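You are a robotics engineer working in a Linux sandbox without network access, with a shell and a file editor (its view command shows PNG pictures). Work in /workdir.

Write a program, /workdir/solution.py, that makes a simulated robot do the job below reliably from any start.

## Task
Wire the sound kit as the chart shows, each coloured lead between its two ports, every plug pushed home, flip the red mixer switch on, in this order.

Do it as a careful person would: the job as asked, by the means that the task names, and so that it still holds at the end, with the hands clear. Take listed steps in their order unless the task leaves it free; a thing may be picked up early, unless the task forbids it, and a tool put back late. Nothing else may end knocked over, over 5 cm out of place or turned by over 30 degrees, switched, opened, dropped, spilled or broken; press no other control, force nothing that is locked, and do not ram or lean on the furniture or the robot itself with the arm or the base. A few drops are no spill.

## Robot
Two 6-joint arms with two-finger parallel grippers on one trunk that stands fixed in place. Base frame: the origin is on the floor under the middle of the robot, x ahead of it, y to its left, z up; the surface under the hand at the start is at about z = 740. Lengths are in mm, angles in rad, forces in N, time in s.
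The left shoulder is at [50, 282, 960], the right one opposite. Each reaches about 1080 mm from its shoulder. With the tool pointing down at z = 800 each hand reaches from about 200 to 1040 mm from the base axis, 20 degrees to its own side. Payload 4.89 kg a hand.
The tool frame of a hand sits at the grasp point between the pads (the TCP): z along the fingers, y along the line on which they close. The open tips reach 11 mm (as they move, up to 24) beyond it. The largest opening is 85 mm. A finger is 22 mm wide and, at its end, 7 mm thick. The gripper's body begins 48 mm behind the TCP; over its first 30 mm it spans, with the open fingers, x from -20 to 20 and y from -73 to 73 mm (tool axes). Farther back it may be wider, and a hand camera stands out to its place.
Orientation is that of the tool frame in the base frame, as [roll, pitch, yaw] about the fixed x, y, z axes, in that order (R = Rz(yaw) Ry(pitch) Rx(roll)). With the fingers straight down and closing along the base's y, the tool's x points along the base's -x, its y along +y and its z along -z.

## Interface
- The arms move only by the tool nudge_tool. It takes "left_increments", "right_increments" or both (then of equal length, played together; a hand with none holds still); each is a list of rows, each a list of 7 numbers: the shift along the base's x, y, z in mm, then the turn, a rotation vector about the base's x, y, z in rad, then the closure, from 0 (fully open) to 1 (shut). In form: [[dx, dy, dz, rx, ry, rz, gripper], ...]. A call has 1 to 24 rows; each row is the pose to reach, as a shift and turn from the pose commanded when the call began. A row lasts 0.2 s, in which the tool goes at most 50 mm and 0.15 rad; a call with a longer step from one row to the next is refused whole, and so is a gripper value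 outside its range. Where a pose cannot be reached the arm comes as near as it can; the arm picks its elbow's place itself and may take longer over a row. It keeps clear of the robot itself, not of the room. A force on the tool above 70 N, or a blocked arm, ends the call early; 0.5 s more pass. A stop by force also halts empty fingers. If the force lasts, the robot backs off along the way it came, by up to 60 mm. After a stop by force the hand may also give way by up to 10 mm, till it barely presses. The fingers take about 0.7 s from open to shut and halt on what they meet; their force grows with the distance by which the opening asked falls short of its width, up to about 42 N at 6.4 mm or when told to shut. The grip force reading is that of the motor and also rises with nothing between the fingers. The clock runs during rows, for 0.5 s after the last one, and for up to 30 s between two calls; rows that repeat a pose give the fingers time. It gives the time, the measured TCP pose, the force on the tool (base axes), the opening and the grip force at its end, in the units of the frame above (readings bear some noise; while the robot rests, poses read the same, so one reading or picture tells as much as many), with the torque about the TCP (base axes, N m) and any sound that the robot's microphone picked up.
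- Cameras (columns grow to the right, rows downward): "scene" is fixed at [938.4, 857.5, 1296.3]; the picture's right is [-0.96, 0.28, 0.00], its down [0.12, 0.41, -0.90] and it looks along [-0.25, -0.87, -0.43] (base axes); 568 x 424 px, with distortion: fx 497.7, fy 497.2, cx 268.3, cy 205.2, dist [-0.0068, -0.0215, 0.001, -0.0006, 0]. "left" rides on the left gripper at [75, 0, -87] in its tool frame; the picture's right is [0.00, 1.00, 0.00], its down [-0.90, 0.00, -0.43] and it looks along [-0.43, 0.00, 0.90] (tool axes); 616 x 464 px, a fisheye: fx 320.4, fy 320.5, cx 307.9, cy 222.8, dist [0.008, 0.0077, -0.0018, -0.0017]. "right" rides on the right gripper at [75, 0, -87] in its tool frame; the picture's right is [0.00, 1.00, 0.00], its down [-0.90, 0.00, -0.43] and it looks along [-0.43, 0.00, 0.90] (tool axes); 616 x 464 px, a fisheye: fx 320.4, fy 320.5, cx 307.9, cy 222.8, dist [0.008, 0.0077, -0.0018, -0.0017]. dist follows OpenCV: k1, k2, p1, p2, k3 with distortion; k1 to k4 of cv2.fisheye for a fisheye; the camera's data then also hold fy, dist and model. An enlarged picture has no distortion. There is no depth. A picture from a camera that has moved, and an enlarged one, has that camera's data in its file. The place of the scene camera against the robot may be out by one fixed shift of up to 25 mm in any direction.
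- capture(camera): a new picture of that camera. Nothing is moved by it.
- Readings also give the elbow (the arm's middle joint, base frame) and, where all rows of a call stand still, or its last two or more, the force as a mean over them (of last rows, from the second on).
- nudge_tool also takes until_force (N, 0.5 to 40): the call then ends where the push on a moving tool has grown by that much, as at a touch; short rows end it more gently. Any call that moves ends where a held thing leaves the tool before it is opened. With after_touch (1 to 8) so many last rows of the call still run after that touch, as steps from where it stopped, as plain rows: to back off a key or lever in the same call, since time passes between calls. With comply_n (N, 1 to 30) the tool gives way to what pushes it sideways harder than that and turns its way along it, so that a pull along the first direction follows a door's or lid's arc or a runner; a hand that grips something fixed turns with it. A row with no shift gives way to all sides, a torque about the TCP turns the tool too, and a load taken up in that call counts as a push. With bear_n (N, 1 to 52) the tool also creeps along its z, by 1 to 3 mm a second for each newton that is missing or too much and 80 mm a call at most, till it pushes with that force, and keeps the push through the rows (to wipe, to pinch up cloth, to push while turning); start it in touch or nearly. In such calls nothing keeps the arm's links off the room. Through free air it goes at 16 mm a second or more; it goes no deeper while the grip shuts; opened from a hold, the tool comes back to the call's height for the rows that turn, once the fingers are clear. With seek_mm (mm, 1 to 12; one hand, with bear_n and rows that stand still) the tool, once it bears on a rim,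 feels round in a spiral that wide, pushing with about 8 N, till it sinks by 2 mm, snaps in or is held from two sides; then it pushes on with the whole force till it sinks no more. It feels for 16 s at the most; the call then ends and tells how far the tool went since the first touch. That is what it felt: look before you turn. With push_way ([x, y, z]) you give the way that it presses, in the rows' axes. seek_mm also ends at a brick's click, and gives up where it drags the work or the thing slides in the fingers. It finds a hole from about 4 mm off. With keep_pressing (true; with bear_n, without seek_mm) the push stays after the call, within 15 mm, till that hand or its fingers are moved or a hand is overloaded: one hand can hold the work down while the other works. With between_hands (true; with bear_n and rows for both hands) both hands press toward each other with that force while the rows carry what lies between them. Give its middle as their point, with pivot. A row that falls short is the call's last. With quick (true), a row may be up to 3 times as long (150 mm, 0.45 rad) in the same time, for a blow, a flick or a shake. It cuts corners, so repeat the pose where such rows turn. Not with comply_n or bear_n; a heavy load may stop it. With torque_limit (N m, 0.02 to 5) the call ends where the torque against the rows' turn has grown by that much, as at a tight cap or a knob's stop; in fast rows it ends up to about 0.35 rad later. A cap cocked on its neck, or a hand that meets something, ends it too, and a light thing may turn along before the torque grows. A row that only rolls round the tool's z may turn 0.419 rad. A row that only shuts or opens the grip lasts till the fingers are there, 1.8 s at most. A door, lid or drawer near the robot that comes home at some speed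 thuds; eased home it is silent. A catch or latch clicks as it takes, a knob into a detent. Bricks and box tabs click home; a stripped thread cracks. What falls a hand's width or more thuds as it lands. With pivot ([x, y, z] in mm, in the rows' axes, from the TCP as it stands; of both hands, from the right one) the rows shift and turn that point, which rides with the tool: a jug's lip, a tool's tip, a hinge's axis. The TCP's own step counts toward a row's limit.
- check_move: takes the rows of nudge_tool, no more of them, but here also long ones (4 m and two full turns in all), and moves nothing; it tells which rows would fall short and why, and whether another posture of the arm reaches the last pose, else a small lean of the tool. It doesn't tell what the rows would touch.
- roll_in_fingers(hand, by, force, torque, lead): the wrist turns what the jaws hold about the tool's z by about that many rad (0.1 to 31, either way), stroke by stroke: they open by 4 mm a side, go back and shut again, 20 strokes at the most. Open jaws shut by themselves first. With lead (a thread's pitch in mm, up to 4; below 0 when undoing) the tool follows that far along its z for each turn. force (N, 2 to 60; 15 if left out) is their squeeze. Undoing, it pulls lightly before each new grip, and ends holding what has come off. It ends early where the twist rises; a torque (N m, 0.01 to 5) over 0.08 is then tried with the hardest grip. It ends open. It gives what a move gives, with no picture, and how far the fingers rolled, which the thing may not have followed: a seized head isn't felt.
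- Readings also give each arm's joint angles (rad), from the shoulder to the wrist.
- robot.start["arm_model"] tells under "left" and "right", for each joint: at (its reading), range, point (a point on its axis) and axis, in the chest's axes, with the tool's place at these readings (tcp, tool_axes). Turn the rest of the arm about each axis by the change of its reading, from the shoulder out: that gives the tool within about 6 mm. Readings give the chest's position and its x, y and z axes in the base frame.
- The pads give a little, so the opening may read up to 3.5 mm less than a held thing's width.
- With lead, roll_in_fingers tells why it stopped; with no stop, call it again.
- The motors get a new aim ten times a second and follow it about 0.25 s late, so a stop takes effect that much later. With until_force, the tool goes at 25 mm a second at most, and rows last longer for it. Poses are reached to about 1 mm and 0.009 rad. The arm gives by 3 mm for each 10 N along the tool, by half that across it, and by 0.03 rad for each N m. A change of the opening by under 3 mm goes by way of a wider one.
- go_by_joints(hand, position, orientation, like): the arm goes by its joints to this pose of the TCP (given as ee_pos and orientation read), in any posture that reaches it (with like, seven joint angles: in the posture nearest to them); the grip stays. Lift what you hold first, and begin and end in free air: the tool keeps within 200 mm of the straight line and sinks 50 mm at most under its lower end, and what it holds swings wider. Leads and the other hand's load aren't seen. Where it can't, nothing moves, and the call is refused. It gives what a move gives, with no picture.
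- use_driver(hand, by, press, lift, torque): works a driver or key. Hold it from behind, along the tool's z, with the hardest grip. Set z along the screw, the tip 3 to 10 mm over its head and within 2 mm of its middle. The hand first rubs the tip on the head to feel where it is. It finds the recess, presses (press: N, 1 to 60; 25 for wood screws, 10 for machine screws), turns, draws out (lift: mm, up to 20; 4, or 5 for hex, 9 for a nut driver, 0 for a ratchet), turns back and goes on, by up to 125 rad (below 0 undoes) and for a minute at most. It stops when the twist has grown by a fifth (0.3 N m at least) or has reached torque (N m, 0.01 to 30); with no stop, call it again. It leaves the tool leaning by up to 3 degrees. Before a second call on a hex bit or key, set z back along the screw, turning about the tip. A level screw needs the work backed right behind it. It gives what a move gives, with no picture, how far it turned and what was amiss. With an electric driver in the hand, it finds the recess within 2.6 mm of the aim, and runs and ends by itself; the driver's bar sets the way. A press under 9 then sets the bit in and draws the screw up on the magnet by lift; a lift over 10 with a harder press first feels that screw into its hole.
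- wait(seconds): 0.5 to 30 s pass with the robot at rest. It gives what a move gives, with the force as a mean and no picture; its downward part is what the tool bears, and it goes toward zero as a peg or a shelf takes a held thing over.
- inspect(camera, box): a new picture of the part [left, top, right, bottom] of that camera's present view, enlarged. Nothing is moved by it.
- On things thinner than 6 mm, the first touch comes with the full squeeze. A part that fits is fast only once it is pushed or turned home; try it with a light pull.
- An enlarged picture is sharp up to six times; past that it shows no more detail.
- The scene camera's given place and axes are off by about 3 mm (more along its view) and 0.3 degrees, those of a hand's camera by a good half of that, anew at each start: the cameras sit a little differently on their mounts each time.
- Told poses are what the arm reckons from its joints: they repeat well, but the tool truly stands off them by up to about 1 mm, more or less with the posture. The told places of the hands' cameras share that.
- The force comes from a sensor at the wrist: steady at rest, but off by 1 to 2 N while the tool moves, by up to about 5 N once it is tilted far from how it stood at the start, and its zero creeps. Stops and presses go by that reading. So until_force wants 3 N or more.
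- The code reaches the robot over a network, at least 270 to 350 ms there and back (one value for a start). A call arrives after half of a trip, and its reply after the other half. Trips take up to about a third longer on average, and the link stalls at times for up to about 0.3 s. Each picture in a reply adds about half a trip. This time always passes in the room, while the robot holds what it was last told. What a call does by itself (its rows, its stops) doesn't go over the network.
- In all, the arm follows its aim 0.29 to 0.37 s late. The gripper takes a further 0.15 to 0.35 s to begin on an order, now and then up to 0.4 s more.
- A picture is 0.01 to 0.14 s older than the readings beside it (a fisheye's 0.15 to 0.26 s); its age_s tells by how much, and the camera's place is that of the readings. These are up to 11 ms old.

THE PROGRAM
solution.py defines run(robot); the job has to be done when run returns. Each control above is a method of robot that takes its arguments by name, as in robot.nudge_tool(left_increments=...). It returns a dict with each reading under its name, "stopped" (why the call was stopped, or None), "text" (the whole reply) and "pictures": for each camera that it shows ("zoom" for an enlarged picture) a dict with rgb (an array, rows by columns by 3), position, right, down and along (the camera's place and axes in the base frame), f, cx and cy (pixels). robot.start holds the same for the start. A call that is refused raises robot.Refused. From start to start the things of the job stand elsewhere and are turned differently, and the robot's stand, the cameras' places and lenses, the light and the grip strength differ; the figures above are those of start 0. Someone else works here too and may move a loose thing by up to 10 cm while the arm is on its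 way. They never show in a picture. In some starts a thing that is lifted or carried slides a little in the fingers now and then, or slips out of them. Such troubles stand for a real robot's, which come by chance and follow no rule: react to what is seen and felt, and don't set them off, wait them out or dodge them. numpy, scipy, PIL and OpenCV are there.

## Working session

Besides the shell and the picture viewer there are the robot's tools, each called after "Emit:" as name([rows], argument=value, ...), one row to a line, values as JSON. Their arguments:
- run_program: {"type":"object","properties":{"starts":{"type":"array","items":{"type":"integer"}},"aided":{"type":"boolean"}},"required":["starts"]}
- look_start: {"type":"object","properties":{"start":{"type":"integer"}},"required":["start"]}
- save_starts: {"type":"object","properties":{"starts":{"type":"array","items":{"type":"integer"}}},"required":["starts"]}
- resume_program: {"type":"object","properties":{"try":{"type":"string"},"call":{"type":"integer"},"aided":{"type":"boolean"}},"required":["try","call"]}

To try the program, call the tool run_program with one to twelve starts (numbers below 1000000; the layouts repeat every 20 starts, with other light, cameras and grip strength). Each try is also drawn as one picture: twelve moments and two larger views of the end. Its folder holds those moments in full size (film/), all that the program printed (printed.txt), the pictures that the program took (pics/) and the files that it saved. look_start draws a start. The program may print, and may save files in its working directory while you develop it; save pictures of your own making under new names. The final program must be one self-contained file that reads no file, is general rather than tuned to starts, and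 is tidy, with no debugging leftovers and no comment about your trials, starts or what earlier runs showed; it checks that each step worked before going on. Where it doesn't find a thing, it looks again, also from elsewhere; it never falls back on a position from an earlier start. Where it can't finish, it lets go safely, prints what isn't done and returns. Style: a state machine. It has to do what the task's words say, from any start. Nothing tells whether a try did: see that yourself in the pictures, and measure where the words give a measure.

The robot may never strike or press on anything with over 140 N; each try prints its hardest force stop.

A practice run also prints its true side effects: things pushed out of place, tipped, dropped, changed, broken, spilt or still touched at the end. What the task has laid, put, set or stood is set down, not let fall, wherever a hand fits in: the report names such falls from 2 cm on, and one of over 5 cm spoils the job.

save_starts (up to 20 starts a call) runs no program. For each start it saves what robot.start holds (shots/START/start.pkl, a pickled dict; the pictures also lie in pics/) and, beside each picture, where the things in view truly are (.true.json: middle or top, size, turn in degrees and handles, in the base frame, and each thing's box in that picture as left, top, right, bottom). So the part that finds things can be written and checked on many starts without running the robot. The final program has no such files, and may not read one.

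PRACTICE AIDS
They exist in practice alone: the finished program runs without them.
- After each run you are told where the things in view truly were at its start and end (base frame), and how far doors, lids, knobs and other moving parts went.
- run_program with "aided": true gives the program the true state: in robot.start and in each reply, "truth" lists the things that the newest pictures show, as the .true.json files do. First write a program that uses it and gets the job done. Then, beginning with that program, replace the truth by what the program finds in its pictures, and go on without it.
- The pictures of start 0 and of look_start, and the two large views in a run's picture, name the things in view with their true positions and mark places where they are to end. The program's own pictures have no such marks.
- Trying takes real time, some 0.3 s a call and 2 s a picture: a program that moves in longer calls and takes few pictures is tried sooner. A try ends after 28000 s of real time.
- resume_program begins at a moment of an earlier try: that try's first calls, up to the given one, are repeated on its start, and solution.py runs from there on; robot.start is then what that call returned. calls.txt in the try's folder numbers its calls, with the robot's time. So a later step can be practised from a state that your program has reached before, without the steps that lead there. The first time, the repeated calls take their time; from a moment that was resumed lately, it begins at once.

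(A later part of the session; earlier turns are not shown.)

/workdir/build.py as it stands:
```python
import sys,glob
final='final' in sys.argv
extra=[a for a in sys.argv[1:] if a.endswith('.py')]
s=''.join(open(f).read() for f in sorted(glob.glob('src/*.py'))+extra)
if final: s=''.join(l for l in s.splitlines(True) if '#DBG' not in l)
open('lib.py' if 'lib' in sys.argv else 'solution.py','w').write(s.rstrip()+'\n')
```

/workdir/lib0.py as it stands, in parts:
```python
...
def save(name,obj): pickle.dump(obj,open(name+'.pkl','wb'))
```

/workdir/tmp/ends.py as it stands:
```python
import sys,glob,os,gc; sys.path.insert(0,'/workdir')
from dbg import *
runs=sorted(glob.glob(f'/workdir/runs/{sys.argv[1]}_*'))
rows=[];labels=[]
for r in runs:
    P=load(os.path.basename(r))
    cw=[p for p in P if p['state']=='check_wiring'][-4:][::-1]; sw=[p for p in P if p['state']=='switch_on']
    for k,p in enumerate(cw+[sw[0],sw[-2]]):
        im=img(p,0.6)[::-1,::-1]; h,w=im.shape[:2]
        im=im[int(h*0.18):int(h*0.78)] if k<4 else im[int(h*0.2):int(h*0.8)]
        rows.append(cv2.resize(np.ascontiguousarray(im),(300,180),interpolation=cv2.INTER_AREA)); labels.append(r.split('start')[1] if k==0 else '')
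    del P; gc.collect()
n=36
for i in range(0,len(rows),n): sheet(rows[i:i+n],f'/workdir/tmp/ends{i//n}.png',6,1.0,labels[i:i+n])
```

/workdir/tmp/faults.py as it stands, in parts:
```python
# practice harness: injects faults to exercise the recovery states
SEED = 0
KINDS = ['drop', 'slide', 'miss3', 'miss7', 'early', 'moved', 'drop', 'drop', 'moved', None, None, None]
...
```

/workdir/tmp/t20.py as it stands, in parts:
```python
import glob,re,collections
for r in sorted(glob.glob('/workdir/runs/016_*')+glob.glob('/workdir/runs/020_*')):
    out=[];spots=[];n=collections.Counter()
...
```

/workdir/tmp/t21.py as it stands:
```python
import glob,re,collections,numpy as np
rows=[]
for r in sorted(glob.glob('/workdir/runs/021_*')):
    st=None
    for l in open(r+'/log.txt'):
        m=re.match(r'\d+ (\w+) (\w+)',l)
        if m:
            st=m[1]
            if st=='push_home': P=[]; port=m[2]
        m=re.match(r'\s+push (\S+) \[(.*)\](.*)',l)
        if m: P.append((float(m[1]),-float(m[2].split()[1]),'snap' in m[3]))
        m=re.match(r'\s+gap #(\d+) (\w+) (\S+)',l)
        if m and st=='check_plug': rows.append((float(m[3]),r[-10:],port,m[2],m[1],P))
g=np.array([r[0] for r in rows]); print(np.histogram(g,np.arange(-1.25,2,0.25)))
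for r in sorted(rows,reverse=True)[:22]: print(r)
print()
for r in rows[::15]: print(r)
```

Emit:
run_program(starts=[20310,21451,22592,23633,24775,25816,26958,27099])

```text
start 20310: the program ran to its end; ended at 777 s after 343 calls; force stops 0; side effects: none; picture: runs/021_start20310/film.png
truly, at the start (base frame, mm): red lead middle [682.0, 291.0, 752.0]; red plug middle [782.0, 231.0, 756.0], turned -134.0 degrees; red plug middle [746.0, 193.0, 756.0], turned -134.0 degrees; yellow lead middle [837.0, 452.0, 752.0]; yellow plug middle [937.0, 392.0, 756.0], turned -134.0 degrees; yellow plug middle [901.0, 355.0, 756.0], turned -134.0 degrees; blue lead middle [526.0, 130.0, 752.0]; blue plug middle [620.0, 75.0, 755.0], turned -134.0 degrees; blue plug middle [584.0, 38.0, 755.0], turned -134.0 degrees; white lead middle [760.0, 371.0, 752.0]; white plug middle [859.0, 311.0, 756.0], turned -134.0 degrees; white plug middle [823.0, 274.0, 756.0], turned -134.0 degrees; green lead middle [449.0, 49.0, 752.0]; green plug middle [548.0, -11.0, 756.0], turned -134.0 degrees; green plug middle [512.0, -48.0, 756.0], turned -134.0 degrees; orange lead middle [604.0, 210.0, 752.0]
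truly, at the end (base frame, mm): red lead middle [857.0, 373.0, 767.0]; red plug middle [978.0, 338.0, 781.0], turned -134.0 degrees; red plug middle [894.0, 251.0, 781.0], turned -134.0 degrees; yellow lead middle [825.0, 340.0, 765.0]; yellow plug middle [943.0, 302.0, 781.0], turned -134.0 degrees; yellow plug middle [865.0, 221.0, 781.0], turned -134.0 degrees; blue lead middle [700.0, 206.0, 766.0]; blue plug middle [826.0, 192.0, 781.0], turned -134.0 degrees; blue plug middle [718.0, 80.0, 781.0], turned -134.0 degrees; white lead middle [669.0, 173.0, 764.0]; white plug middle [798.0, 152.0, 781.0], turned -134.0 degrees; white plug middle [692.0, 41.0, 781.0], turned -134.0 degrees; green lead middle [631.0, 132.0, 767.0]; green plug middle [769.0, 122.0, 781.0], turned -134.0 degrees; green plug middle [660.0, 8.0, 781.0], turned -134.0 degrees; orange lead middle [520.0, 25.0, 766.0]
All plugs are home and the mixer is on.

start 21451: the program ran to its end; ended at 730 s after 338 calls; force stops 0; side effects: none; picture: runs/021_start21451/film.png
truly, at the start (base frame, mm): red lead middle [700.0, 139.0, 752.0]; red plug middle [794.0, 70.0, 756.0], turned -139.0 degrees; red plug middle [755.0, 36.0, 756.0], turned -139.0 degrees; yellow lead middle [870.0, 285.0, 752.0]; yellow plug middle [964.0, 216.0, 756.0], turned -139.0 degrees; yellow plug middle [924.0, 182.0, 756.0], turned -139.0 degrees; blue lead middle [530.0, -7.0, 752.0]; blue plug middle [619.0, -70.0, 755.0], turned -139.0 degrees; blue plug middle [579.0, -104.0, 755.0], turned -139.0 degrees; white lead middle [785.0, 212.0, 752.0]; white plug middle [879.0, 143.0, 756.0], turned -139.0 degrees; white plug middle [839.0, 109.0, 756.0], turned -139.0 degrees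; green lead middle [446.0, -80.0, 752.0]; green plug middle [539.0, -149.0, 756.0], turned -139.0 degrees; green plug middle [500.0, -183.0, 756.0], turned -139.0 degrees; orange lead middle [615.0, 66.0, 752.0]
truly, at the end (base frame, mm): red lead middle [882.0, 205.0, 767.0]; red plug middle [999.0, 159.0, 781.0], turned -139.0 degrees; red plug middle [908.0, 80.0, 781.0], turned -139.0 degrees; yellow lead middle [848.0, 175.0, 765.0]; yellow plug middle [961.0, 126.0, 781.0], turned -139.0 degrees; yellow plug middle [876.0, 53.0, 781.0], turned -139.0 degrees; blue lead middle [710.0, 53.0, 766.0]; blue plug middle [835.0, 28.0, 781.0], turned -139.0 degrees; blue plug middle [716.0, -74.0, 781.0], turned -139.0 degrees; white lead middle [677.0, 23.0, 764.0]; white plug middle [804.0, -10.0, 781.0], turned -139.0 degrees; white plug middle [687.0, -110.0, 781.0], turned -139.0 degrees; green lead middle [635.0, -13.0, 769.0]; green plug middle [772.0, -37.0, 781.0], turned -139.0 degrees; green plug middle [652.0, -140.0, 781.0], turned -140.0 degrees; orange lead middle [513.0, -111.0, 765.0]
All plugs are home and the mixer is on.

start 22592: the program ran to its end; ended at 767 s after 342 calls; force stops 0; side effects: none; picture: runs/021_start22592/film.png
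truly, at the start (base frame, mm): red lead middle [694.0, 110.0, 752.0]; red plug middle [794.0, 50.0, 756.0], turned -134.0 degrees; red plug middle [759.0, 13.0, 756.0], turned -134.0 degrees; yellow lead middle [849.0, 272.0, 752.0]; yellow plug middle [949.0, 212.0, 756.0], turned -134.0 degrees; yellow plug middle [914.0, 175.0, 756.0], turned -134.0 degrees; blue lead middle [539.0, -51.0, 752.0]; blue plug middle [634.0, -106.0, 755.0], turned -134.0 degrees; blue plug middle [598.0, -144.0, 755.0], turned -134.0 degrees; white lead middle [772.0, 191.0, 752.0]; white plug middle [872.0, 131.0, 756.0], turned -134.0 degrees; white plug middle [836.0, 94.0, 756.0], turned -134.0 degrees; green lead middle [462.0, -133.0, 752.0]; green plug middle [562.0, -192.0, 756.0], turned -134.0 degrees; green plug middle [526.0, -230.0, 756.0], turned -134.0 degrees; orange lead middle [617.0, 29.0, 752.0]
truly, at the end (base frame, mm): red lead middle [869.0, 193.0, 767.0]; red plug middle [991.0, 159.0, 781.0], turned -134.0 degrees; red plug middle [908.0, 72.0, 781.0], turned -134.0 degrees; yellow lead middle [838.0, 160.0, 765.0]; yellow plug middle [956.0, 122.0, 781.0], turned -134.0 degrees; yellow plug middle [879.0, 41.0, 781.0], turned -134.0 degrees; blue lead middle [713.0, 25.0, 766.0]; blue plug middle [840.0, 12.0, 781.0], turned -133.0 degrees; blue plug middle [732.0, -100.0, 781.0], turned -134.0 degrees; white lead middle [683.0, -7.0, 764.0]; white plug middle [812.0, -28.0, 781.0], turned -134.0 degrees; white plug middle [706.0, -139.0, 781.0], turned -134.0 degrees; green lead middle [645.0, -48.0, 767.0]; green plug middle [783.0, -58.0, 781.0], turned -134.0 degrees; green plug middle [674.0, -172.0, 781.0], turned -134.0 degrees; orange lead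 middle [534.0, -157.0, 765.0]
All plugs are home and the mixer is on.

start 23633: the program ran to its end; ended at 742 s after 335 calls; force stops 0; side effects: none; picture: runs/021_start23633/film.png
truly, at the start (base frame, mm): red lead middle [651.0, 207.0, 752.0]; red plug middle [749.0, 144.0, 756.0], turned -136.0 degrees; red plug middle [712.0, 107.0, 756.0], turned -136.0 degrees; yellow lead middle [812.0, 363.0, 752.0]; yellow plug middle [910.0, 300.0, 756.0], turned -136.0 degrees; yellow plug middle [872.0, 264.0, 756.0], turned -136.0 degrees; blue lead middle [491.0, 51.0, 752.0]; blue plug middle [583.0, -7.0, 755.0], turned -136.0 degrees; blue plug middle [546.0, -43.0, 755.0], turned -136.0 degrees; white lead middle [732.0, 285.0, 752.0]; white plug middle [829.0, 222.0, 756.0], turned -136.0 degrees; white plug middle [792.0, 186.0, 756.0], turned -136.0 degrees; green lead middle [411.0, -28.0, 752.0]; green plug middle [509.0, -91.0, 756.0], turned -136.0 degrees; green plug middle [472.0, -127.0, 756.0], turned -136.0 degrees; orange lead middle [571.0, 129.0, 752.0]
truly, at the end (base frame, mm): red lead middle [829.0, 283.0, 767.0]; red plug middle [949.0, 245.0, 781.0], turned -136.0 degrees; red plug middle [863.0, 161.0, 781.0], turned -136.0 degrees; yellow lead middle [796.0, 252.0, 765.0]; yellow plug middle [913.0, 210.0, 781.0], turned -136.0 degrees; yellow plug middle [833.0, 132.0, 781.0], turned -136.0 degrees; blue lead middle [667.0, 121.0, 767.0]; blue plug middle [793.0, 104.0, 781.0], turned -136.0 degrees; blue plug middle [681.0, -5.0, 781.0], turned -136.0 degrees; white lead middle [635.0, 90.0, 764.0]; white plug middle [764.0, 65.0, 781.0], turned -136.0 degrees; white plug middle [654.0, -43.0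, 781.0], turned -136.0 degrees; green lead middle [596.0, 50.0, 768.0]; green plug middle [734.0, 35.0, 781.0], turned -136.0 degrees; green plug middle [621.0, -75.0, 781.0], turned -136.0 degrees; orange lead middle [480.0, -56.0, 765.0]
All plugs are home and the mixer is on.

start 24775: the program ran to its end; ended at 756 s after 338 calls; force stops 0; side effects: none; picture: runs/021_start24775/film.png
truly, at the start (base frame, mm): red lead middle [648.0, 212.0, 752.0]; red plug middle [747.0, 151.0, 756.0], turned -135.0 degrees; red plug middle [711.0, 114.0, 756.0], turned -135.0 degrees; yellow lead middle [805.0, 371.0, 752.0]; yellow plug middle [904.0, 310.0, 756.0], turned -135.0 degrees; yellow plug middle [868.0, 273.0, 756.0], turned -135.0 degrees; blue lead middle [490.0, 53.0, 752.0]; blue plug middle [584.0, -3.0, 755.0], turned -135.0 degrees; blue plug middle [547.0, -40.0, 755.0], turned -135.0 degrees; white lead middle [727.0, 292.0, 752.0]; white plug middle [826.0, 230.0, 756.0], turned -135.0 degrees; white plug middle [789.0, 193.0, 756.0], turned -135.0 degrees; green lead middle [412.0, -27.0, 752.0]; green plug middle [511.0, -88.0, 756.0], turned -135.0 degrees; green plug middle [474.0, -125.0, 756.0], turned -135.0 degrees; orange lead middle [569.0, 132.0, 752.0]
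truly, at the end (base frame, mm): red lead middle [824.0, 292.0, 767.0]; red plug middle [945.0, 256.0, 781.0], turned -134.0 degrees; red plug middle [860.0, 170.0, 781.0], turned -135.0 degrees; yellow lead middle [792.0, 260.0, 765.0]; yellow plug middle [910.0, 220.0, 781.0], turned -135.0 degrees; yellow plug middle [831.0, 141.0, 781.0], turned -135.0 degrees; blue lead middle [665.0, 127.0, 767.0]; blue plug middle [791.0, 112.0, 781.0], turned -134.0 degrees; blue plug middle [682.0, 1.0, 781.0], turned -135.0 degrees; white lead middle [634.0, 95.0, 764.0]; white plug middle [763.0, 72.0, 781.0], turned -135.0 degrees; white plug middle [655.0, -37.0, 781.0], turned -135.0 degrees; green lead middle [596.0, 55.0, 768.0]; green plug middle [734.0, 42.0, 781.0], turned -135.0 degrees; green plug middle [623.0, -70.0, 781.0], turned -135.0 degrees; orange lead middle [481.0, -54.0, 765.0]
All plugs are home and the mixer is on.

start 25816: the program ran to its end; ended at 731 s after 327 calls; force stops 0; side effects: none; picture: runs/021_start25816/film.png
truly, at the start (base frame, mm): red lead middle [701.0, 217.0, 752.0]; red plug middle [798.0, 152.0, 756.0], turned -136.0 degrees; red plug middle [760.0, 116.0, 756.0], turned -136.0 degrees; yellow lead middle [863.0, 371.0, 752.0]; yellow plug middle [960.0, 306.0, 756.0], turned -136.0 degrees; yellow plug middle [922.0, 271.0, 756.0], turned -136.0 degrees; blue lead middle [538.0, 62.0, 752.0]; blue plug middle [630.0, 3.0, 755.0], turned -136.0 degrees; blue plug middle [592.0, -33.0, 755.0], turned -136.0 degrees; white lead middle [782.0, 293.0, 752.0]; white plug middle [879.0, 229.0, 756.0], turned -136.0 degrees; white plug middle [841.0, 193.0, 756.0], turned -136.0 degrees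; green lead middle [458.0, -16.0, 752.0]; green plug middle [554.0, -80.0, 756.0], turned -136.0 degrees; green plug middle [517.0, -116.0, 756.0], turned -136.0 degrees; orange lead middle [620.0, 139.0, 752.0]
truly, at the end (base frame, mm): red lead middle [878.0, 290.0, 767.0]; red plug middle [998.0, 251.0, 781.0], turned -136.0 degrees; red plug middle [911.0, 168.0, 781.0], turned -136.0 degrees; yellow lead middle [845.0, 259.0, 765.0]; yellow plug middle [962.0, 216.0, 781.0], turned -136.0 degrees; yellow plug middle [880.0, 139.0, 781.0], turned -136.0 degrees; blue lead middle [715.0, 130.0, 767.0]; blue plug middle [840.0, 111.0, 781.0], turned -136.0 degrees; blue plug middle [727.0, 4.0, 781.0], turned -136.0 degrees; white lead middle [683.0, 99.0, 764.0]; white plug middle [811.0, 72.0, 781.0], turned -136.0 degrees; white plug middle [699.0, -34.0, 781.0], turned -137.0 degrees; green lead middle [643.0, 60.0, 768.0]; green plug middle [780.0, 43.0, 781.0], turned -136.0 degrees; green plug middle [666.0, -65.0, 781.0], turned -136.0 degrees; orange lead middle [525.0, -45.0, 765.0]
All plugs are home and the mixer is on.

start 26958: the program ran to its end; ended at 734 s after 331 calls; force stops 0; side effects: none; picture: runs/021_start26958/film.png
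truly, at the start (base frame, mm): red lead middle [696.0, 150.0, 752.0]; red plug middle [786.0, 75.0, 756.0], turned -142.0 degrees; red plug middle [745.0, 44.0, 756.0], turned -142.0 degrees; yellow lead middle [873.0, 286.0, 752.0]; yellow plug middle [963.0, 212.0, 756.0], turned -142.0 degrees; yellow plug middle [922.0, 180.0, 756.0], turned -142.0 degrees; blue lead middle [518.0, 13.0, 752.0]; blue plug middle [603.0, -55.0, 755.0], turned -142.0 degrees; blue plug middle [562.0, -87.0, 755.0], turned -142.0 degrees; white lead middle [785.0, 218.0, 752.0]; white plug middle [874.0, 143.0, 756.0], turned -142.0 degrees; white plug middle [833.0, 112.0, 756.0], turned -142.0 degrees; green lead middle [430.0, -56.0, 752.0]; green plug middle [519.0, -130.0, 756.0], turned -142.0 degrees; green plug middle [478.0, -161.0, 756.0], turned -142.0 degrees; orange lead middle [607.0, 81.0, 752.0]
truly, at the end (base frame, mm): red lead middle [881.0, 205.0, 767.0]; red plug middle [996.0, 153.0, 781.0], turned -142.0 degrees; red plug middle [900.0, 80.0, 781.0], turned -142.0 degrees; yellow lead middle [845.0, 178.0, 765.0]; yellow plug middle [956.0, 122.0, 781.0], turned -142.0 degrees; yellow plug middle [867.0, 54.0, 781.0], turned -143.0 degrees; blue lead middle [701.0, 63.0, 766.0]; blue plug middle [824.0, 31.0, 781.0], turned -142.0 degrees; blue plug middle [701.0, -64.0, 781.0], turned -143.0 degrees; white lead middle [666.0, 35.0, 764.0]; white plug middle [791.0, -5.0, 781.0], turned -142.0 degrees; white plug middle [669.0, -99.0, 781.0], turned -143.0 degrees; green lead middle [623.0, 1.0, 768.0]; green plug middle [758.0, -30.0, 781.0], turned -142.0 degrees; green plug middle [632.0, -127.0, 781.0], turned -143.0 degrees; orange lead middle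 [497.0, -89.0, 766.0]
All plugs are home and the mixer is on.

start 27099: the program ran to its end; ended at 754 s after 335 calls; force stops 0; side effects: none; picture: runs/021_start27099/film.png
truly, at the start (base frame, mm): red lead middle [663.0, 250.0, 752.0]; red plug middle [763.0, 190.0, 756.0], turned -134.0 degrees; red plug middle [727.0, 152.0, 756.0], turned -134.0 degrees; yellow lead middle [818.0, 411.0, 752.0]; yellow plug middle [918.0, 352.0, 756.0], turned -134.0 degrees; yellow plug middle [882.0, 314.0, 756.0], turned -134.0 degrees; blue lead middle [508.0, 88.0, 752.0]; blue plug middle [603.0, 33.0, 755.0], turned -134.0 degrees; blue plug middle [567.0, -4.0, 755.0], turned -134.0 degrees; white lead middle [741.0, 330.0, 752.0]; white plug middle [841.0, 271.0, 756.0], turned -134.0 degrees; white plug middle [805.0, 233.0, 756.0], turned -134.0 degrees; green lead middle [431.0, 7.0, 752.0]; green plug middle [531.0, -53.0, 756.0], turned -134.0 degrees; green plug middle [495.0, -90.0, 756.0], turned -134.0 degrees; orange lead middle [586.0, 169.0, 752.0]
truly, at the end (base frame, mm): red lead middle [838.0, 332.0, 767.0]; red plug middle [959.0, 298.0, 781.0], turned -134.0 degrees; red plug middle [876.0, 211.0, 781.0], turned -134.0 degrees; yellow lead middle [807.0, 300.0, 765.0]; yellow plug middle [925.0, 262.0, 781.0], turned -134.0 degrees; yellow plug middle [847.0, 181.0, 781.0], turned -134.0 degrees; blue lead middle [682.0, 165.0, 767.0]; blue plug middle [808.0, 152.0, 781.0], turned -133.0 degrees; blue plug middle [700.0, 39.0, 781.0], turned -134.0 degrees; white lead middle [652.0, 132.0, 764.0]; white plug middle [781.0, 112.0, 781.0], turned -134.0 degrees; white plug middle [674.0, 0.0, 781.0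], turned -134.0 degrees; green lead middle [614.0, 92.0, 769.0]; green plug middle [752.0, 81.0, 781.0], turned -134.0 degrees; green plug middle [643.0, -33.0, 781.0], turned -134.0 degrees; orange lead middle [501.0, -19.0, 765.0]
All plugs are home and the mixer is on.
```

```bash
cd /workdir; python3 summ.py 021 | cut -c1-160; sed -i "s#glob.glob('/workdir/runs/016_\*')+glob.glob('/workdir/runs/020_\*')#glob.glob('/workdir/runs/021_*')#" tmp/t21.py && python3 tmp/t21.py | head -12; grep -h "gap #" runs/021_*/log.txt | awk '{print $4}' | sort -n | uniq -c | tr '\n' ' '; python3 build.py lib; python3 tmp/ends.py 021; python3 -c "
from PIL import Image
a,b=Image.open('tmp/ends0.png'),Image.open('tmp/ends1.png'); m=Image.new('RGB',(a.width,a.height+b.height)); m.paste(a,(0,0)); m.paste(b,(0,a.height)); m.resize((1500,int(m.height*1500/m.width))).save('tmp/m.png')"
```

```text
runs/021_start20310 {}
   slides 0 0 0 0 0 0 0 0 0 0 0 39 | hits 0 0 0 0 0 0 0 0 0 0 0 0 | back 0 0 0 0 0 27 0 40 0 0 0 65
   lying min 0.65 held min 0.89 entry stops 1 gapmax 0.5 pushmax 18.2 LAG 1
runs/021_start21451 {}
   slides 0 0 0 0 0 0 0 0 0 0 0 36 | hits 0 0 0 0 0 0 0 0 0 0 0 0 | back 0 0 0 0 0 0 0 39 0 0 0 66
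   lying min 0.61 held min 0.89 entry stops 1 gapmax 0.1 pushmax 19.1 LAG 1
runs/021_start22592 {}
   slides 0 0 0 0 0 0 0 0 0 0 0 39 | hits 0 0 0 0 0 0 0 0 0 0 0 0 | back 0 0 0 0 0 27 0 40 0 0 0 66
   lying min 0.53 held min 0.89 entry stops 1 gapmax 0.3 pushmax 20.2 LAG 1
runs/021_start23633 {}
   slides 0 0 0 0 0 0 0 0 0 0 0 39 | hits 0 0 0 0 0 0 0 0 0 0 0 0 | back 0 0 0 0 0 23 0 40 0 0 0 69
   lying min 0.68 held min 0.86 entry stops 1 gapmax 0.5 pushmax 19.1 LAG 1
runs/021_start24775 {}
   slides 0 0 0 0 0 0 0 0 0 0 0 36 | hits 0 0 0 0 0 0 0 0 0 0 0 0 | back 0 0 0 0 0 24 0 40 0 0 0 68
   lying min 0.60 held min 0.89 entry stops 1 gapmax 0.3 pushmax 18.9 LAG 1
        gap #84 yellow -1.6 share 0.79 ring None
runs/021_start25816 {}
   slides 0 0 0 0 0 0 0 0 0 0 0 39 | hits 0 0 0 0 0 0 0 0 0 0 0 0 | back 0 0 0 0 0 26 0 40 0 0 0 70
   lying min 0.65 held min 0.86 entry stops 1 gapmax 0.2 pushmax 20.3 LAG 1
runs/021_start26958 {}
   slides 0 0 0 0 0 0 0 0 0 0 0 36 | hits 0 0 0 0 0 0 0 0 0 0 0 0 | back 0 0 0 0 0 30 0 40 0 0 0 66
   lying min 0.67 held min 0.82 entry stops 1 gapmax 0.3 pushmax 22.2 LAG 1
        gap #84 yellow -2.2 share 0.61 ring None
runs/021_start27099 {}
   slides 0 0 0 0 0 0 0 0 0 0 0 39 | hits 0 0 0 0 0 0 0 0 0 0 0 0 | back 0 0 0 0 0 18 0 40 0 0 0 68
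   lying min 0.65 held min 0.89 entry stops 1 gapmax 0.1 pushmax 19.2 LAG 1
(array([ 0,  0,  6, 25, 35, 25,  3,  1,  0,  0,  0,  0]), array([-1.25, -1.  , -0.75, -0.5 , -0.25,  0.  ,  0.25,  0.5 ,  0.75,
        1.  ,  1.25,  1.5 ,  1.75]))
(0.5, 'start20310', '7', 'blue', '68', [(1.0, 9.9, True), (1.9, 11.0, True), (2.2, 16.4, True)])
(0.3, 'start24775', '5', 'white', '32', [(0.5, 11.4, True), (0.6, 14.4, True), (1.3, 17.1, True)])
(0.3, 'start20310', '6', 'green', '74', [(0.4, 10.0, False), (1.3, 10.2, True), (2.5, 10.6, True), (2.7, 16.2, True)])
(0.3, 'start20310', '5', 'white', '32', [(0.6, 10.7, True), (1.3, 11.4, True), (1.8, 14.7, True)])
(0.2, 'start22592', '7', 'blue', '68', [(1.2, 9.6, True), (1.4, 14.4, True), (1.5, 17.8, True)])
(0.1, 'start26958', '8', 'white', '26', [(0.5, 11.1, True), (1.5, 13.7, True), (1.6, 17.0, True)])
(0.1, 'start25816', '11', 'orange', '14', [(0.9, 10.3, True), (1.4, 12.8, True), (1.5, 17.1, True)])
(0.1, 'start23633', '6', 'green', '74', [(0.7, 9.5, True), (1.4, 12.3, True), (1.2, 19.1, True)])
(0.1, 'start22592', '8', 'white', '26', [(-0.5, 10.5, False), (1.4, 10.6, True), (2.6, 11.5, True), (2.6, 18.4, True)])
(0.1, 'start22592', '5', 'white', '32', [(0.2, 10.2, True), (1.3, 9.9, True), (1.4, 13.9, True), (1.6, 20.0, True)])
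      1 -2.4       1 -2.2       1 -1.6       6 -0.6       3 -0.5       9 -0.4      17 -0.3      31 -0.2      33 -0.1      21 -0.0      18 0.0      27 0.1       9 0.2      10 0.3       3 0.4       2 0.5 
```

View /workdir/tmp/m.png

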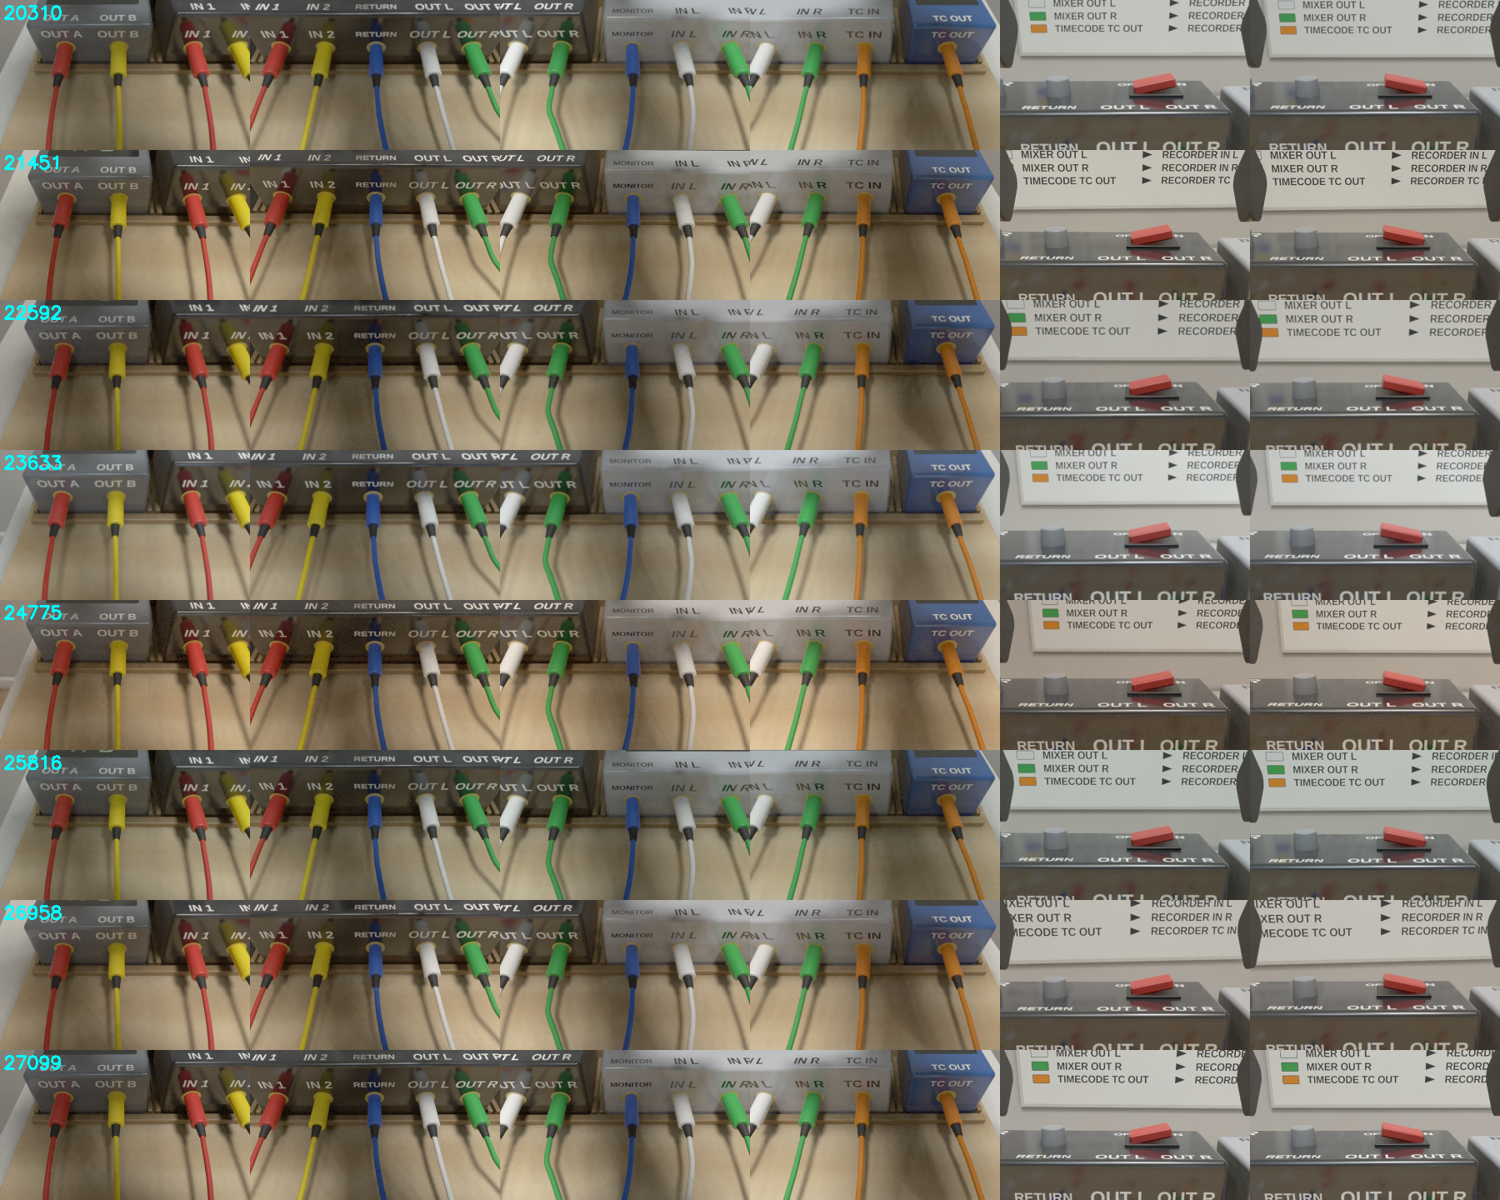

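```bash
cd /workdir && python3 build.py final && cp solution.py tmp/final_v6.py && sed -i 's/^SEED = 0/SEED = 5/' tmp/faults.py && python3 build.py tmp/faults.py
```

```text
(no output)
```

Emit:
run_program(starts=[1,3,4,5,6,14], aided=true)

```text
start 1: the program ran to its end; ended at 1079 s after 469 calls; force stops 0; side effects: none; picture: runs/022_start1/film.png
truly, at the start (base frame, mm): red lead middle [698.0, 126.0, 752.0]; red plug middle [796.0, 63.0, 756.0], turned -136.0 degrees; red plug middle [759.0, 27.0, 756.0], turned -136.0 degrees; yellow lead middle [858.0, 283.0, 752.0]; yellow plug middle [956.0, 220.0, 756.0], turned -136.0 degrees; yellow plug middle [919.0, 183.0, 756.0], turned -136.0 degrees; blue lead middle [538.0, -31.0, 752.0]; blue plug middle [630.0, -88.0, 755.0], turned -136.0 degrees; blue plug middle [593.0, -125.0, 755.0], turned -136.0 degrees; white lead middle [778.0, 204.0, 752.0]; white plug middle [876.0, 141.0, 756.0], turned -136.0 degrees; white plug middle [839.0, 105.0, 756.0], turned -136.0 degrees; green lead middle [458.0, -110.0, 752.0]; green plug middle [556.0, -172.0, 756.0], turned -136.0 degrees; green plug middle [519.0, -209.0, 756.0], turned -136.0 degrees; orange lead middle [618.0, 48.0, 752.0]
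truly, at the end (base frame, mm): red lead middle [875.0, 202.0, 766.0]; red plug middle [996.0, 165.0, 781.0], turned -135.0 degrees; red plug middle [910.0, 80.0, 781.0], turned -136.0 degrees; yellow lead middle [843.0, 171.0, 765.0]; yellow plug middle [960.0, 129.0, 781.0], turned -135.0 degrees; yellow plug middle [880.0, 51.0, 781.0], turned -136.0 degrees; blue lead middle [714.0, 40.0, 766.0]; blue plug middle [840.0, 23.0, 781.0], turned -135.0 degrees; blue plug middle [728.0, -86.0, 781.0], turned -136.0 degrees; white lead middle [682.0, 8.0, 764.0]; white plug middle [811.0, -16.0, 781.0], turned -135.0 degrees; white plug middle [701.0, -124.0, 781.0], turned -136.0 degrees; green lead middle [643.0, -31.0, 768.0]; green plug middle [781.0, -46.0, 781.0], turned -136.0 degrees; green plug middle [668.0, -156.0, 781.0], turned -136.0 degrees; orange lead middle [526.0, -141.0, 763.0]
All plugs are home and the mixer is on.

start 3: the program ran to its end; ended at 1212 s after 560 calls; force stops 0; side effects: none; picture: runs/022_start3/film.png
truly, at the start (base frame, mm): red lead middle [722.0, 254.0, 752.0]; red plug middle [817.0, 186.0, 756.0], turned -138.0 degrees; red plug middle [778.0, 151.0, 756.0], turned -138.0 degrees; yellow lead middle [889.0, 402.0, 752.0]; yellow plug middle [984.0, 335.0, 756.0], turned -138.0 degrees; yellow plug middle [946.0, 300.0, 756.0], turned -138.0 degrees; blue lead middle [555.0, 105.0, 752.0]; blue plug middle [645.0, 43.0, 755.0], turned -138.0 degrees; blue plug middle [606.0, 8.0, 755.0], turned -138.0 degrees; white lead middle [806.0, 328.0, 752.0]; white plug middle [901.0, 260.0, 756.0], turned -138.0 degrees; white plug middle [862.0, 226.0, 756.0], turned -138.0 degrees; green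 lead middle [472.0, 30.0, 752.0]; green plug middle [566.0, -38.0, 756.0], turned -138.0 degrees; green plug middle [528.0, -72.0, 756.0], turned -138.0 degrees; orange lead middle [639.0, 179.0, 752.0]
truly, at the end (base frame, mm): red lead middle [916.0, 327.0, 766.0]; red plug middle [1021.0, 278.0, 781.0], turned -138.0 degrees; red plug middle [931.0, 198.0, 781.0], turned -138.0 degrees; yellow lead middle [867.0, 291.0, 765.0]; yellow plug middle [983.0, 245.0, 781.0], turned -138.0 degrees; yellow plug middle [900.0, 171.0, 781.0], turned -138.0 degrees; blue lead middle [734.0, 167.0, 765.0]; blue plug middle [859.0, 144.0, 781.0], turned -138.0 degrees; blue plug middle [742.0, 40.0, 781.0], turned -139.0 degrees; white lead middle [713.0, 139.0, 764.0]; white plug middle [827.0, 107.0, 781.0], turned -138.0 degrees; white plug middle [713.0, 4.0, 781.0], turned -139.0 degrees; green lead middle [661.0, 101.0, 767.0]; green plug middle [797.0, 79.0, 781.0], turned -138.0 degrees; green plug middle [679.0, -27.0, 781.0], turned -138.0 degrees; orange lead middle [534.0, -6.0, 765.0]
All plugs are home and the mixer is on.

start 4: the program ran to its end; ended at 1212 s after 522 calls; force stops 0; side effects: none; picture: runs/022_start4/film.png
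truly, at the start (base frame, mm): red lead middle [677.0, 126.0, 752.0]; red plug middle [779.0, 70.0, 756.0], turned -132.0 degrees; red plug middle [745.0, 31.0, 756.0], turned -132.0 degrees; yellow lead middle [827.0, 293.0, 752.0]; yellow plug middle [929.0, 236.0, 756.0], turned -132.0 degrees; yellow plug middle [894.0, 198.0, 756.0], turned -132.0 degrees; blue lead middle [528.0, -40.0, 752.0]; blue plug middle [624.0, -92.0, 755.0], turned -132.0 degrees; blue plug middle [589.0, -130.0, 755.0], turned -132.0 degrees; white lead middle [752.0, 209.0, 752.0]; white plug middle [854.0, 153.0, 756.0], turned -132.0 degrees; white plug middle [819.0, 114.0, 756.0], turned -132.0 degrees; green lead middle [453.0, -124.0, 752.0]; green plug middle [555.0, -181.0, 756.0], turned -132.0 degrees; green plug middle [520.0, -219.0, 756.0], turned -132.0 degrees; orange lead middle [603.0, 43.0, 752.0]
truly, at the end (base frame, mm): red lead middle [848.0, 213.0, 767.0]; red plug middle [971.0, 183.0, 781.0], turned -132.0 degrees; red plug middle [891.0, 94.0, 781.0], turned -132.0 degrees; yellow lead middle [818.0, 179.0, 765.0]; yellow plug middle [938.0, 146.0, 781.0], turned -132.0 degrees; yellow plug middle [863.0, 63.0, 781.0], turned -132.0 degrees; blue lead middle [698.0, 40.0, 765.0]; blue plug middle [825.0, 32.0, 781.0], turned -132.0 degrees; blue plug middle [721.0, -84.0, 781.0], turned -132.0 degrees; white lead middle [669.0, 7.0, 764.0]; white plug middle [799.0, -9.0, 781.0], turned -132.0 degrees; white plug middle [696.0, -123.0, 781.0], turned -132.0 degrees; green lead middle [632.0, -35.0, 768.0]; green plug middle [771.0, -40.0, 781.0], turned -132.0 degrees; green plug middle [665.0, -158.0, 781.0], turned -132.0 degrees; orange lead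 middle [523.0, -149.0, 764.0]
All plugs are home and the mixer is on.

start 5: the program ran to its end; ended at 1313 s after 585 calls; force stops 0; side effects: none; picture: runs/022_start5/film.png
truly, at the start (base frame, mm): red lead middle [648.0, 178.0, 752.0]; red plug middle [747.0, 116.0, 756.0], turned -134.0 degrees; red plug middle [711.0, 79.0, 756.0], turned -134.0 degrees; yellow lead middle [805.0, 338.0, 752.0]; yellow plug middle [904.0, 277.0, 756.0], turned -134.0 degrees; yellow plug middle [868.0, 240.0, 756.0], turned -134.0 degrees; blue lead middle [491.0, 17.0, 752.0]; blue plug middle [585.0, -38.0, 755.0], turned -134.0 degrees; blue plug middle [549.0, -75.0, 755.0], turned -134.0 degrees; white lead middle [727.0, 257.0, 752.0]; white plug middle [826.0, 197.0, 756.0], turned -134.0 degrees; white plug middle [789.0, 159.0, 756.0], turned -134.0 degrees; green lead middle [414.0, -63.0, 752.0]; green plug middle [513.0, -124.0, 756.0], turned -134.0 degrees; green plug middle [476.0, -161.0, 756.0], turned -134.0 degrees; orange lead middle [570.0, 97.0, 752.0]
truly, at the end (base frame, mm): red lead middle [824.0, 258.0, 766.0]; red plug middle [945.0, 222.0, 781.0], turned -134.0 degrees; red plug middle [861.0, 136.0, 781.0], turned -134.0 degrees; yellow lead middle [790.0, 224.0, 765.0]; yellow plug middle [910.0, 187.0, 781.0], turned -134.0 degrees; yellow plug middle [831.0, 106.0, 781.0], turned -134.0 degrees; blue lead middle [674.0, 83.0, 780.0]; blue plug middle [683.0, -34.0, 781.0], turned -136.0 degrees; blue plug middle [792.0, 77.0, 781.0], turned -134.0 degrees; white lead middle [634.0, 58.0, 763.0]; white plug middle [764.0, 38.0, 781.0], turned -134.0 degrees; white plug middle [657.0, -73.0, 781.0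], turned -134.0 degrees; green lead middle [597.0, 20.0, 768.0]; green plug middle [735.0, 8.0, 781.0], turned -134.0 degrees; green plug middle [624.0, -106.0, 781.0], turned -134.0 degrees; orange lead middle [481.0, -92.0, 766.0]
All plugs are home and the mixer is on.

start 6: the program ran to its end; ended at 1128 s after 487 calls; force stops 0; side effects: none; picture: runs/022_start6/film.png
truly, at the start (base frame, mm): red lead middle [689.0, 124.0, 752.0]; red plug middle [788.0, 63.0, 756.0], turned -134.0 degrees; red plug middle [752.0, 26.0, 756.0], turned -134.0 degrees; yellow lead middle [845.0, 285.0, 752.0]; yellow plug middle [944.0, 224.0, 756.0], turned -134.0 degrees; yellow plug middle [908.0, 187.0, 756.0], turned -134.0 degrees; blue lead middle [532.0, -36.0, 752.0]; blue plug middle [626.0, -91.0, 755.0], turned -134.0 degrees; blue plug middle [590.0, -129.0, 755.0], turned -134.0 degrees; white lead middle [767.0, 204.0, 752.0]; white plug middle [866.0, 144.0, 756.0], turned -134.0 degrees; white plug middle [830.0, 106.0, 756.0], turned -134.0 degrees; green lead middle [454.0, -117.0, 752.0]; green plug middle [553.0, -177.0, 756.0], turned -134.0 degrees; green plug middle [517.0, -214.0, 756.0], turned -134.0 degrees; orange lead middle [610.0, 44.0, 752.0]
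truly, at the end (base frame, mm): red lead middle [863.0, 204.0, 766.0]; red plug middle [985.0, 169.0, 781.0], turned -134.0 degrees; red plug middle [901.0, 83.0, 781.0], turned -134.0 degrees; yellow lead middle [832.0, 172.0, 765.0]; yellow plug middle [950.0, 133.0, 781.0], turned -134.0 degrees; yellow plug middle [872.0, 53.0, 781.0], turned -134.0 degrees; blue lead middle [705.0, 38.0, 767.0]; blue plug middle [832.0, 24.0, 781.0], turned -134.0 degrees; blue plug middle [723.0, -88.0, 781.0], turned -134.0 degrees; white lead middle [673.0, 3.0, 764.0]; white plug middle [804.0, -16.0, 781.0], turned -134.0 degrees; white plug middle [697.0, -126.0, 781.0], turned -134.0 degrees; green lead middle [643.0, -28.0, 770.0]; green plug middle [665.0, -159.0, 781.0], turned 46.0 degrees; green plug middle [775.0, -46.0, 781.0], turned 46.0 degrees; orange lead middle [525.0, -156.0, 771.0]
All plugs are home and the mixer is on.

start 14: the program ran to its end; ended at 1064 s after 467 calls; force stops 0; side effects: none; picture: runs/022_start14/film.png
truly, at the start (base frame, mm): red lead middle [701.0, 258.0, 752.0]; red plug middle [802.0, 200.0, 756.0], turned -132.0 degrees; red plug middle [767.0, 162.0, 756.0], turned -132.0 degrees; yellow lead middle [852.0, 423.0, 752.0]; yellow plug middle [953.0, 366.0, 756.0], turned -132.0 degrees; yellow plug middle [918.0, 327.0, 756.0], turned -132.0 degrees; blue lead middle [549.0, 93.0, 752.0]; blue plug middle [645.0, 40.0, 755.0], turned -132.0 degrees; blue plug middle [610.0, 2.0, 755.0], turned -132.0 degrees; white lead middle [776.0, 340.0, 752.0]; white plug middle [877.0, 283.0, 756.0], turned -132.0 degrees; white plug middle [842.0, 245.0, 756.0], turned -132.0 degrees; green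 lead middle [474.0, 9.0, 752.0]; green plug middle [575.0, -48.0, 756.0], turned -132.0 degrees; green plug middle [540.0, -86.0, 756.0], turned -132.0 degrees; orange lead middle [625.0, 175.0, 752.0]
truly, at the end (base frame, mm): red lead middle [873.0, 344.0, 766.0]; red plug middle [995.0, 313.0, 781.0], turned -132.0 degrees; red plug middle [914.0, 224.0, 781.0], turned -132.0 degrees; yellow lead middle [843.0, 311.0, 765.0]; yellow plug middle [961.0, 276.0, 781.0], turned -132.0 degrees; yellow plug middle [886.0, 193.0, 781.0], turned -133.0 degrees; blue lead middle [720.0, 172.0, 767.0]; blue plug middle [847.0, 163.0, 781.0], turned -132.0 degrees; blue plug middle [742.0, 48.0, 781.0], turned -132.0 degrees; white lead middle [695.0, 140.0, 762.0]; white plug middle [821.0, 122.0, 781.0], turned -132.0 degrees; white plug middle [717.0, 8.0, 781.0], turned -132.0 degrees; green lead middle [655.0, 98.0, 767.0]; green plug middle [793.0, 91.0, 781.0], turned -132.0 degrees; green plug middle [686.0, -26.0, 781.0], turned -133.0 degrees; orange lead middle [545.0, -15.0, 764.0]
All plugs are home and the mixer is on.
```

```bash
cd /workdir && python3 build.py final; python3 summ.py 022 | grep -v "injected\|slid \|slides" | cut -c1-210; grep -c FAULT runs/022_*/log.txt; python3 tmp/ends.py 022; python3 -c "
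from PIL import Image
m=Image.open('tmp/ends0.png'); m.resize((1500,int(m.height*1500/m.width))).save('tmp/m.png')"
```

```text
runs/022_start1 {'choose_plug': 6, 'measure_plug': 6, 'grasp': 6, 'carry': 6, 'line_up': 1, 'enter_port': 1, 'push_home': 1, 'check_plug': 1, 'lay_down': 6, 'follow_kit': 6, 'regrip': 1}
   lying min 0.62 held min 0.93 entry stops 3 gapmax 12.2 pushmax 19.8 LAG 3
runs/022_start14 {'choose_plug': 6, 'measure_plug': 6, 'grasp': 6, 'carry': 5, 'push_home': 1, 'check_plug': 1, 'lay_down': 6, 'follow_kit': 6, 'pull_aside': 1, 'regrip': 1}
   lying min 0.75 held min 0.89 entry stops 2 gapmax 6.7 pushmax 18.0 LAG 1
        blocked [ 0.7 -0.4  1. ] [-0.4 -2.8  6.3]
      161 pull_aside 10 24 70
        aside [-30.  -0.   0.]
runs/022_start3 {'choose_plug': 12, 'measure_plug': 11, 'grasp': 11, 'carry': 7, 'line_up': 2, 'enter_port': 1, 'push_home': 1, 'check_plug': 2, 'lay_down': 11, 'follow_kit': 11, 'regrip': 1, 'pull_aside': 3, '
   lying min 0.60 held min 0.93 entry stops 2 gapmax 12.7 pushmax 18.1 LAG 7
        blocked [-0.2  0.5  2.6] [-0.  -0.8  2.9]
        STOP stopped in row 5 (left hand): the held thing left the tool; the commanded pose is now the measured one
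      655 pull_aside 2 78 277
        aside [-21. -21.   0.]
        blocked [-4.6  1.9  0.6] [-0.2 -4.4  2.7]
      693 pull_aside 2 83 296
        aside [-21. -21.   0.]
      960 pull_aside 6 117 417
        aside [ 21. -21.   0.]
        gap #148 yellow 0.1 share 0.79 ring None
runs/022_start4 {'choose_plug': 9, 'measure_plug': 9, 'grasp': 9, 'carry': 6, 'line_up': 1, 'push_home': 1, 'check_plug': 1, 'lay_down': 9, 'follow_kit': 9, 'pull_aside': 3, 'regrip': 1}
   lying min 0.61 held min 0.43 entry stops 2 gapmax 12.8 pushmax 17.1 LAG 7
        blocked [-0.3 -0.2 -1. ] [  0.5 -18.8   4.4]
      168 pull_aside 10 24 72
        aside [  0. -30.   0.]
        blocked [-0.1  0.1  0.4] [-0.2 -0.6  5. ]
      499 pull_aside 3 59 199
        aside [ 21. -21.   0.]
        blocked [-0.5 -0.9 -0.4] [ 0.6 -7.3  5.4]
      540 pull_aside 3 64 218
        aside [ 21. -21.   0.]
        blocked [0.  0.1 0. ] [-0.5 -0.8  5.3]
runs/022_start5 {'choose_plug': 11, 'measure_plug': 11, 'grasp': 11, 'carry': 7, 'line_up': 1, 'enter_port': 1, 'push_home': 2, 'check_plug': 1, 'lay_down': 11, 'follow_kit': 11, 'pull_aside': 4, 'regrip': 1}
   lying min 0.68 held min 0.93 entry stops 1 gapmax 11.7 pushmax 23.2 LAG 3
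        blocked [-1.9  0.8  3. ] [  0.6 -12.6   5.4]
      195 pull_aside 10 25 84
        aside [ -0. -30.   0.]
        blocked [-0.3 -1.  -0.1] [  0.6 -10.4   4.4]
      847 pull_aside 4 96 361
        aside [  0. -30.   0.]
        blocked [-1.   0.6  1.1] [-0.5 -0.2  1.4]
      887 pull_aside 4 101 380
        aside [ 21. -21.   0.]
      929 pull_aside 4 106 398
        aside [  0. -30.   0.]
        blocked [-0.6  1.  -0.1] [  1.3 -26.9   7.7]
        carried 48 11.6 [-3.5  2.9 -1.5] STOP stopped in row 6 (left hand): the force on the tool changed by as much as was asked; the c
runs/022_start6 {'choose_plug': 7, 'measure_plug': 7, 'grasp': 7, 'carry': 6, 'lay_down': 7, 'follow_kit': 7, 'line_up': 1, 'enter_port': 1, 'push_home': 1, 'check_plug': 1, 'regrip': 1, 'pull_aside': 1}
   lying min 0.57 held min 0.86 entry stops 2 gapmax 7.6 pushmax 18.5 LAG 3
      793 pull_aside 7 89 328
        aside [30. -0.  0.]
runs/022_start1/log.txt:9
runs/022_start14/log.txt:9
runs/022_start3/log.txt:9
runs/022_start4/log.txt:9
runs/022_start5/log.txt:9
runs/022_start6/log.txt:9
```

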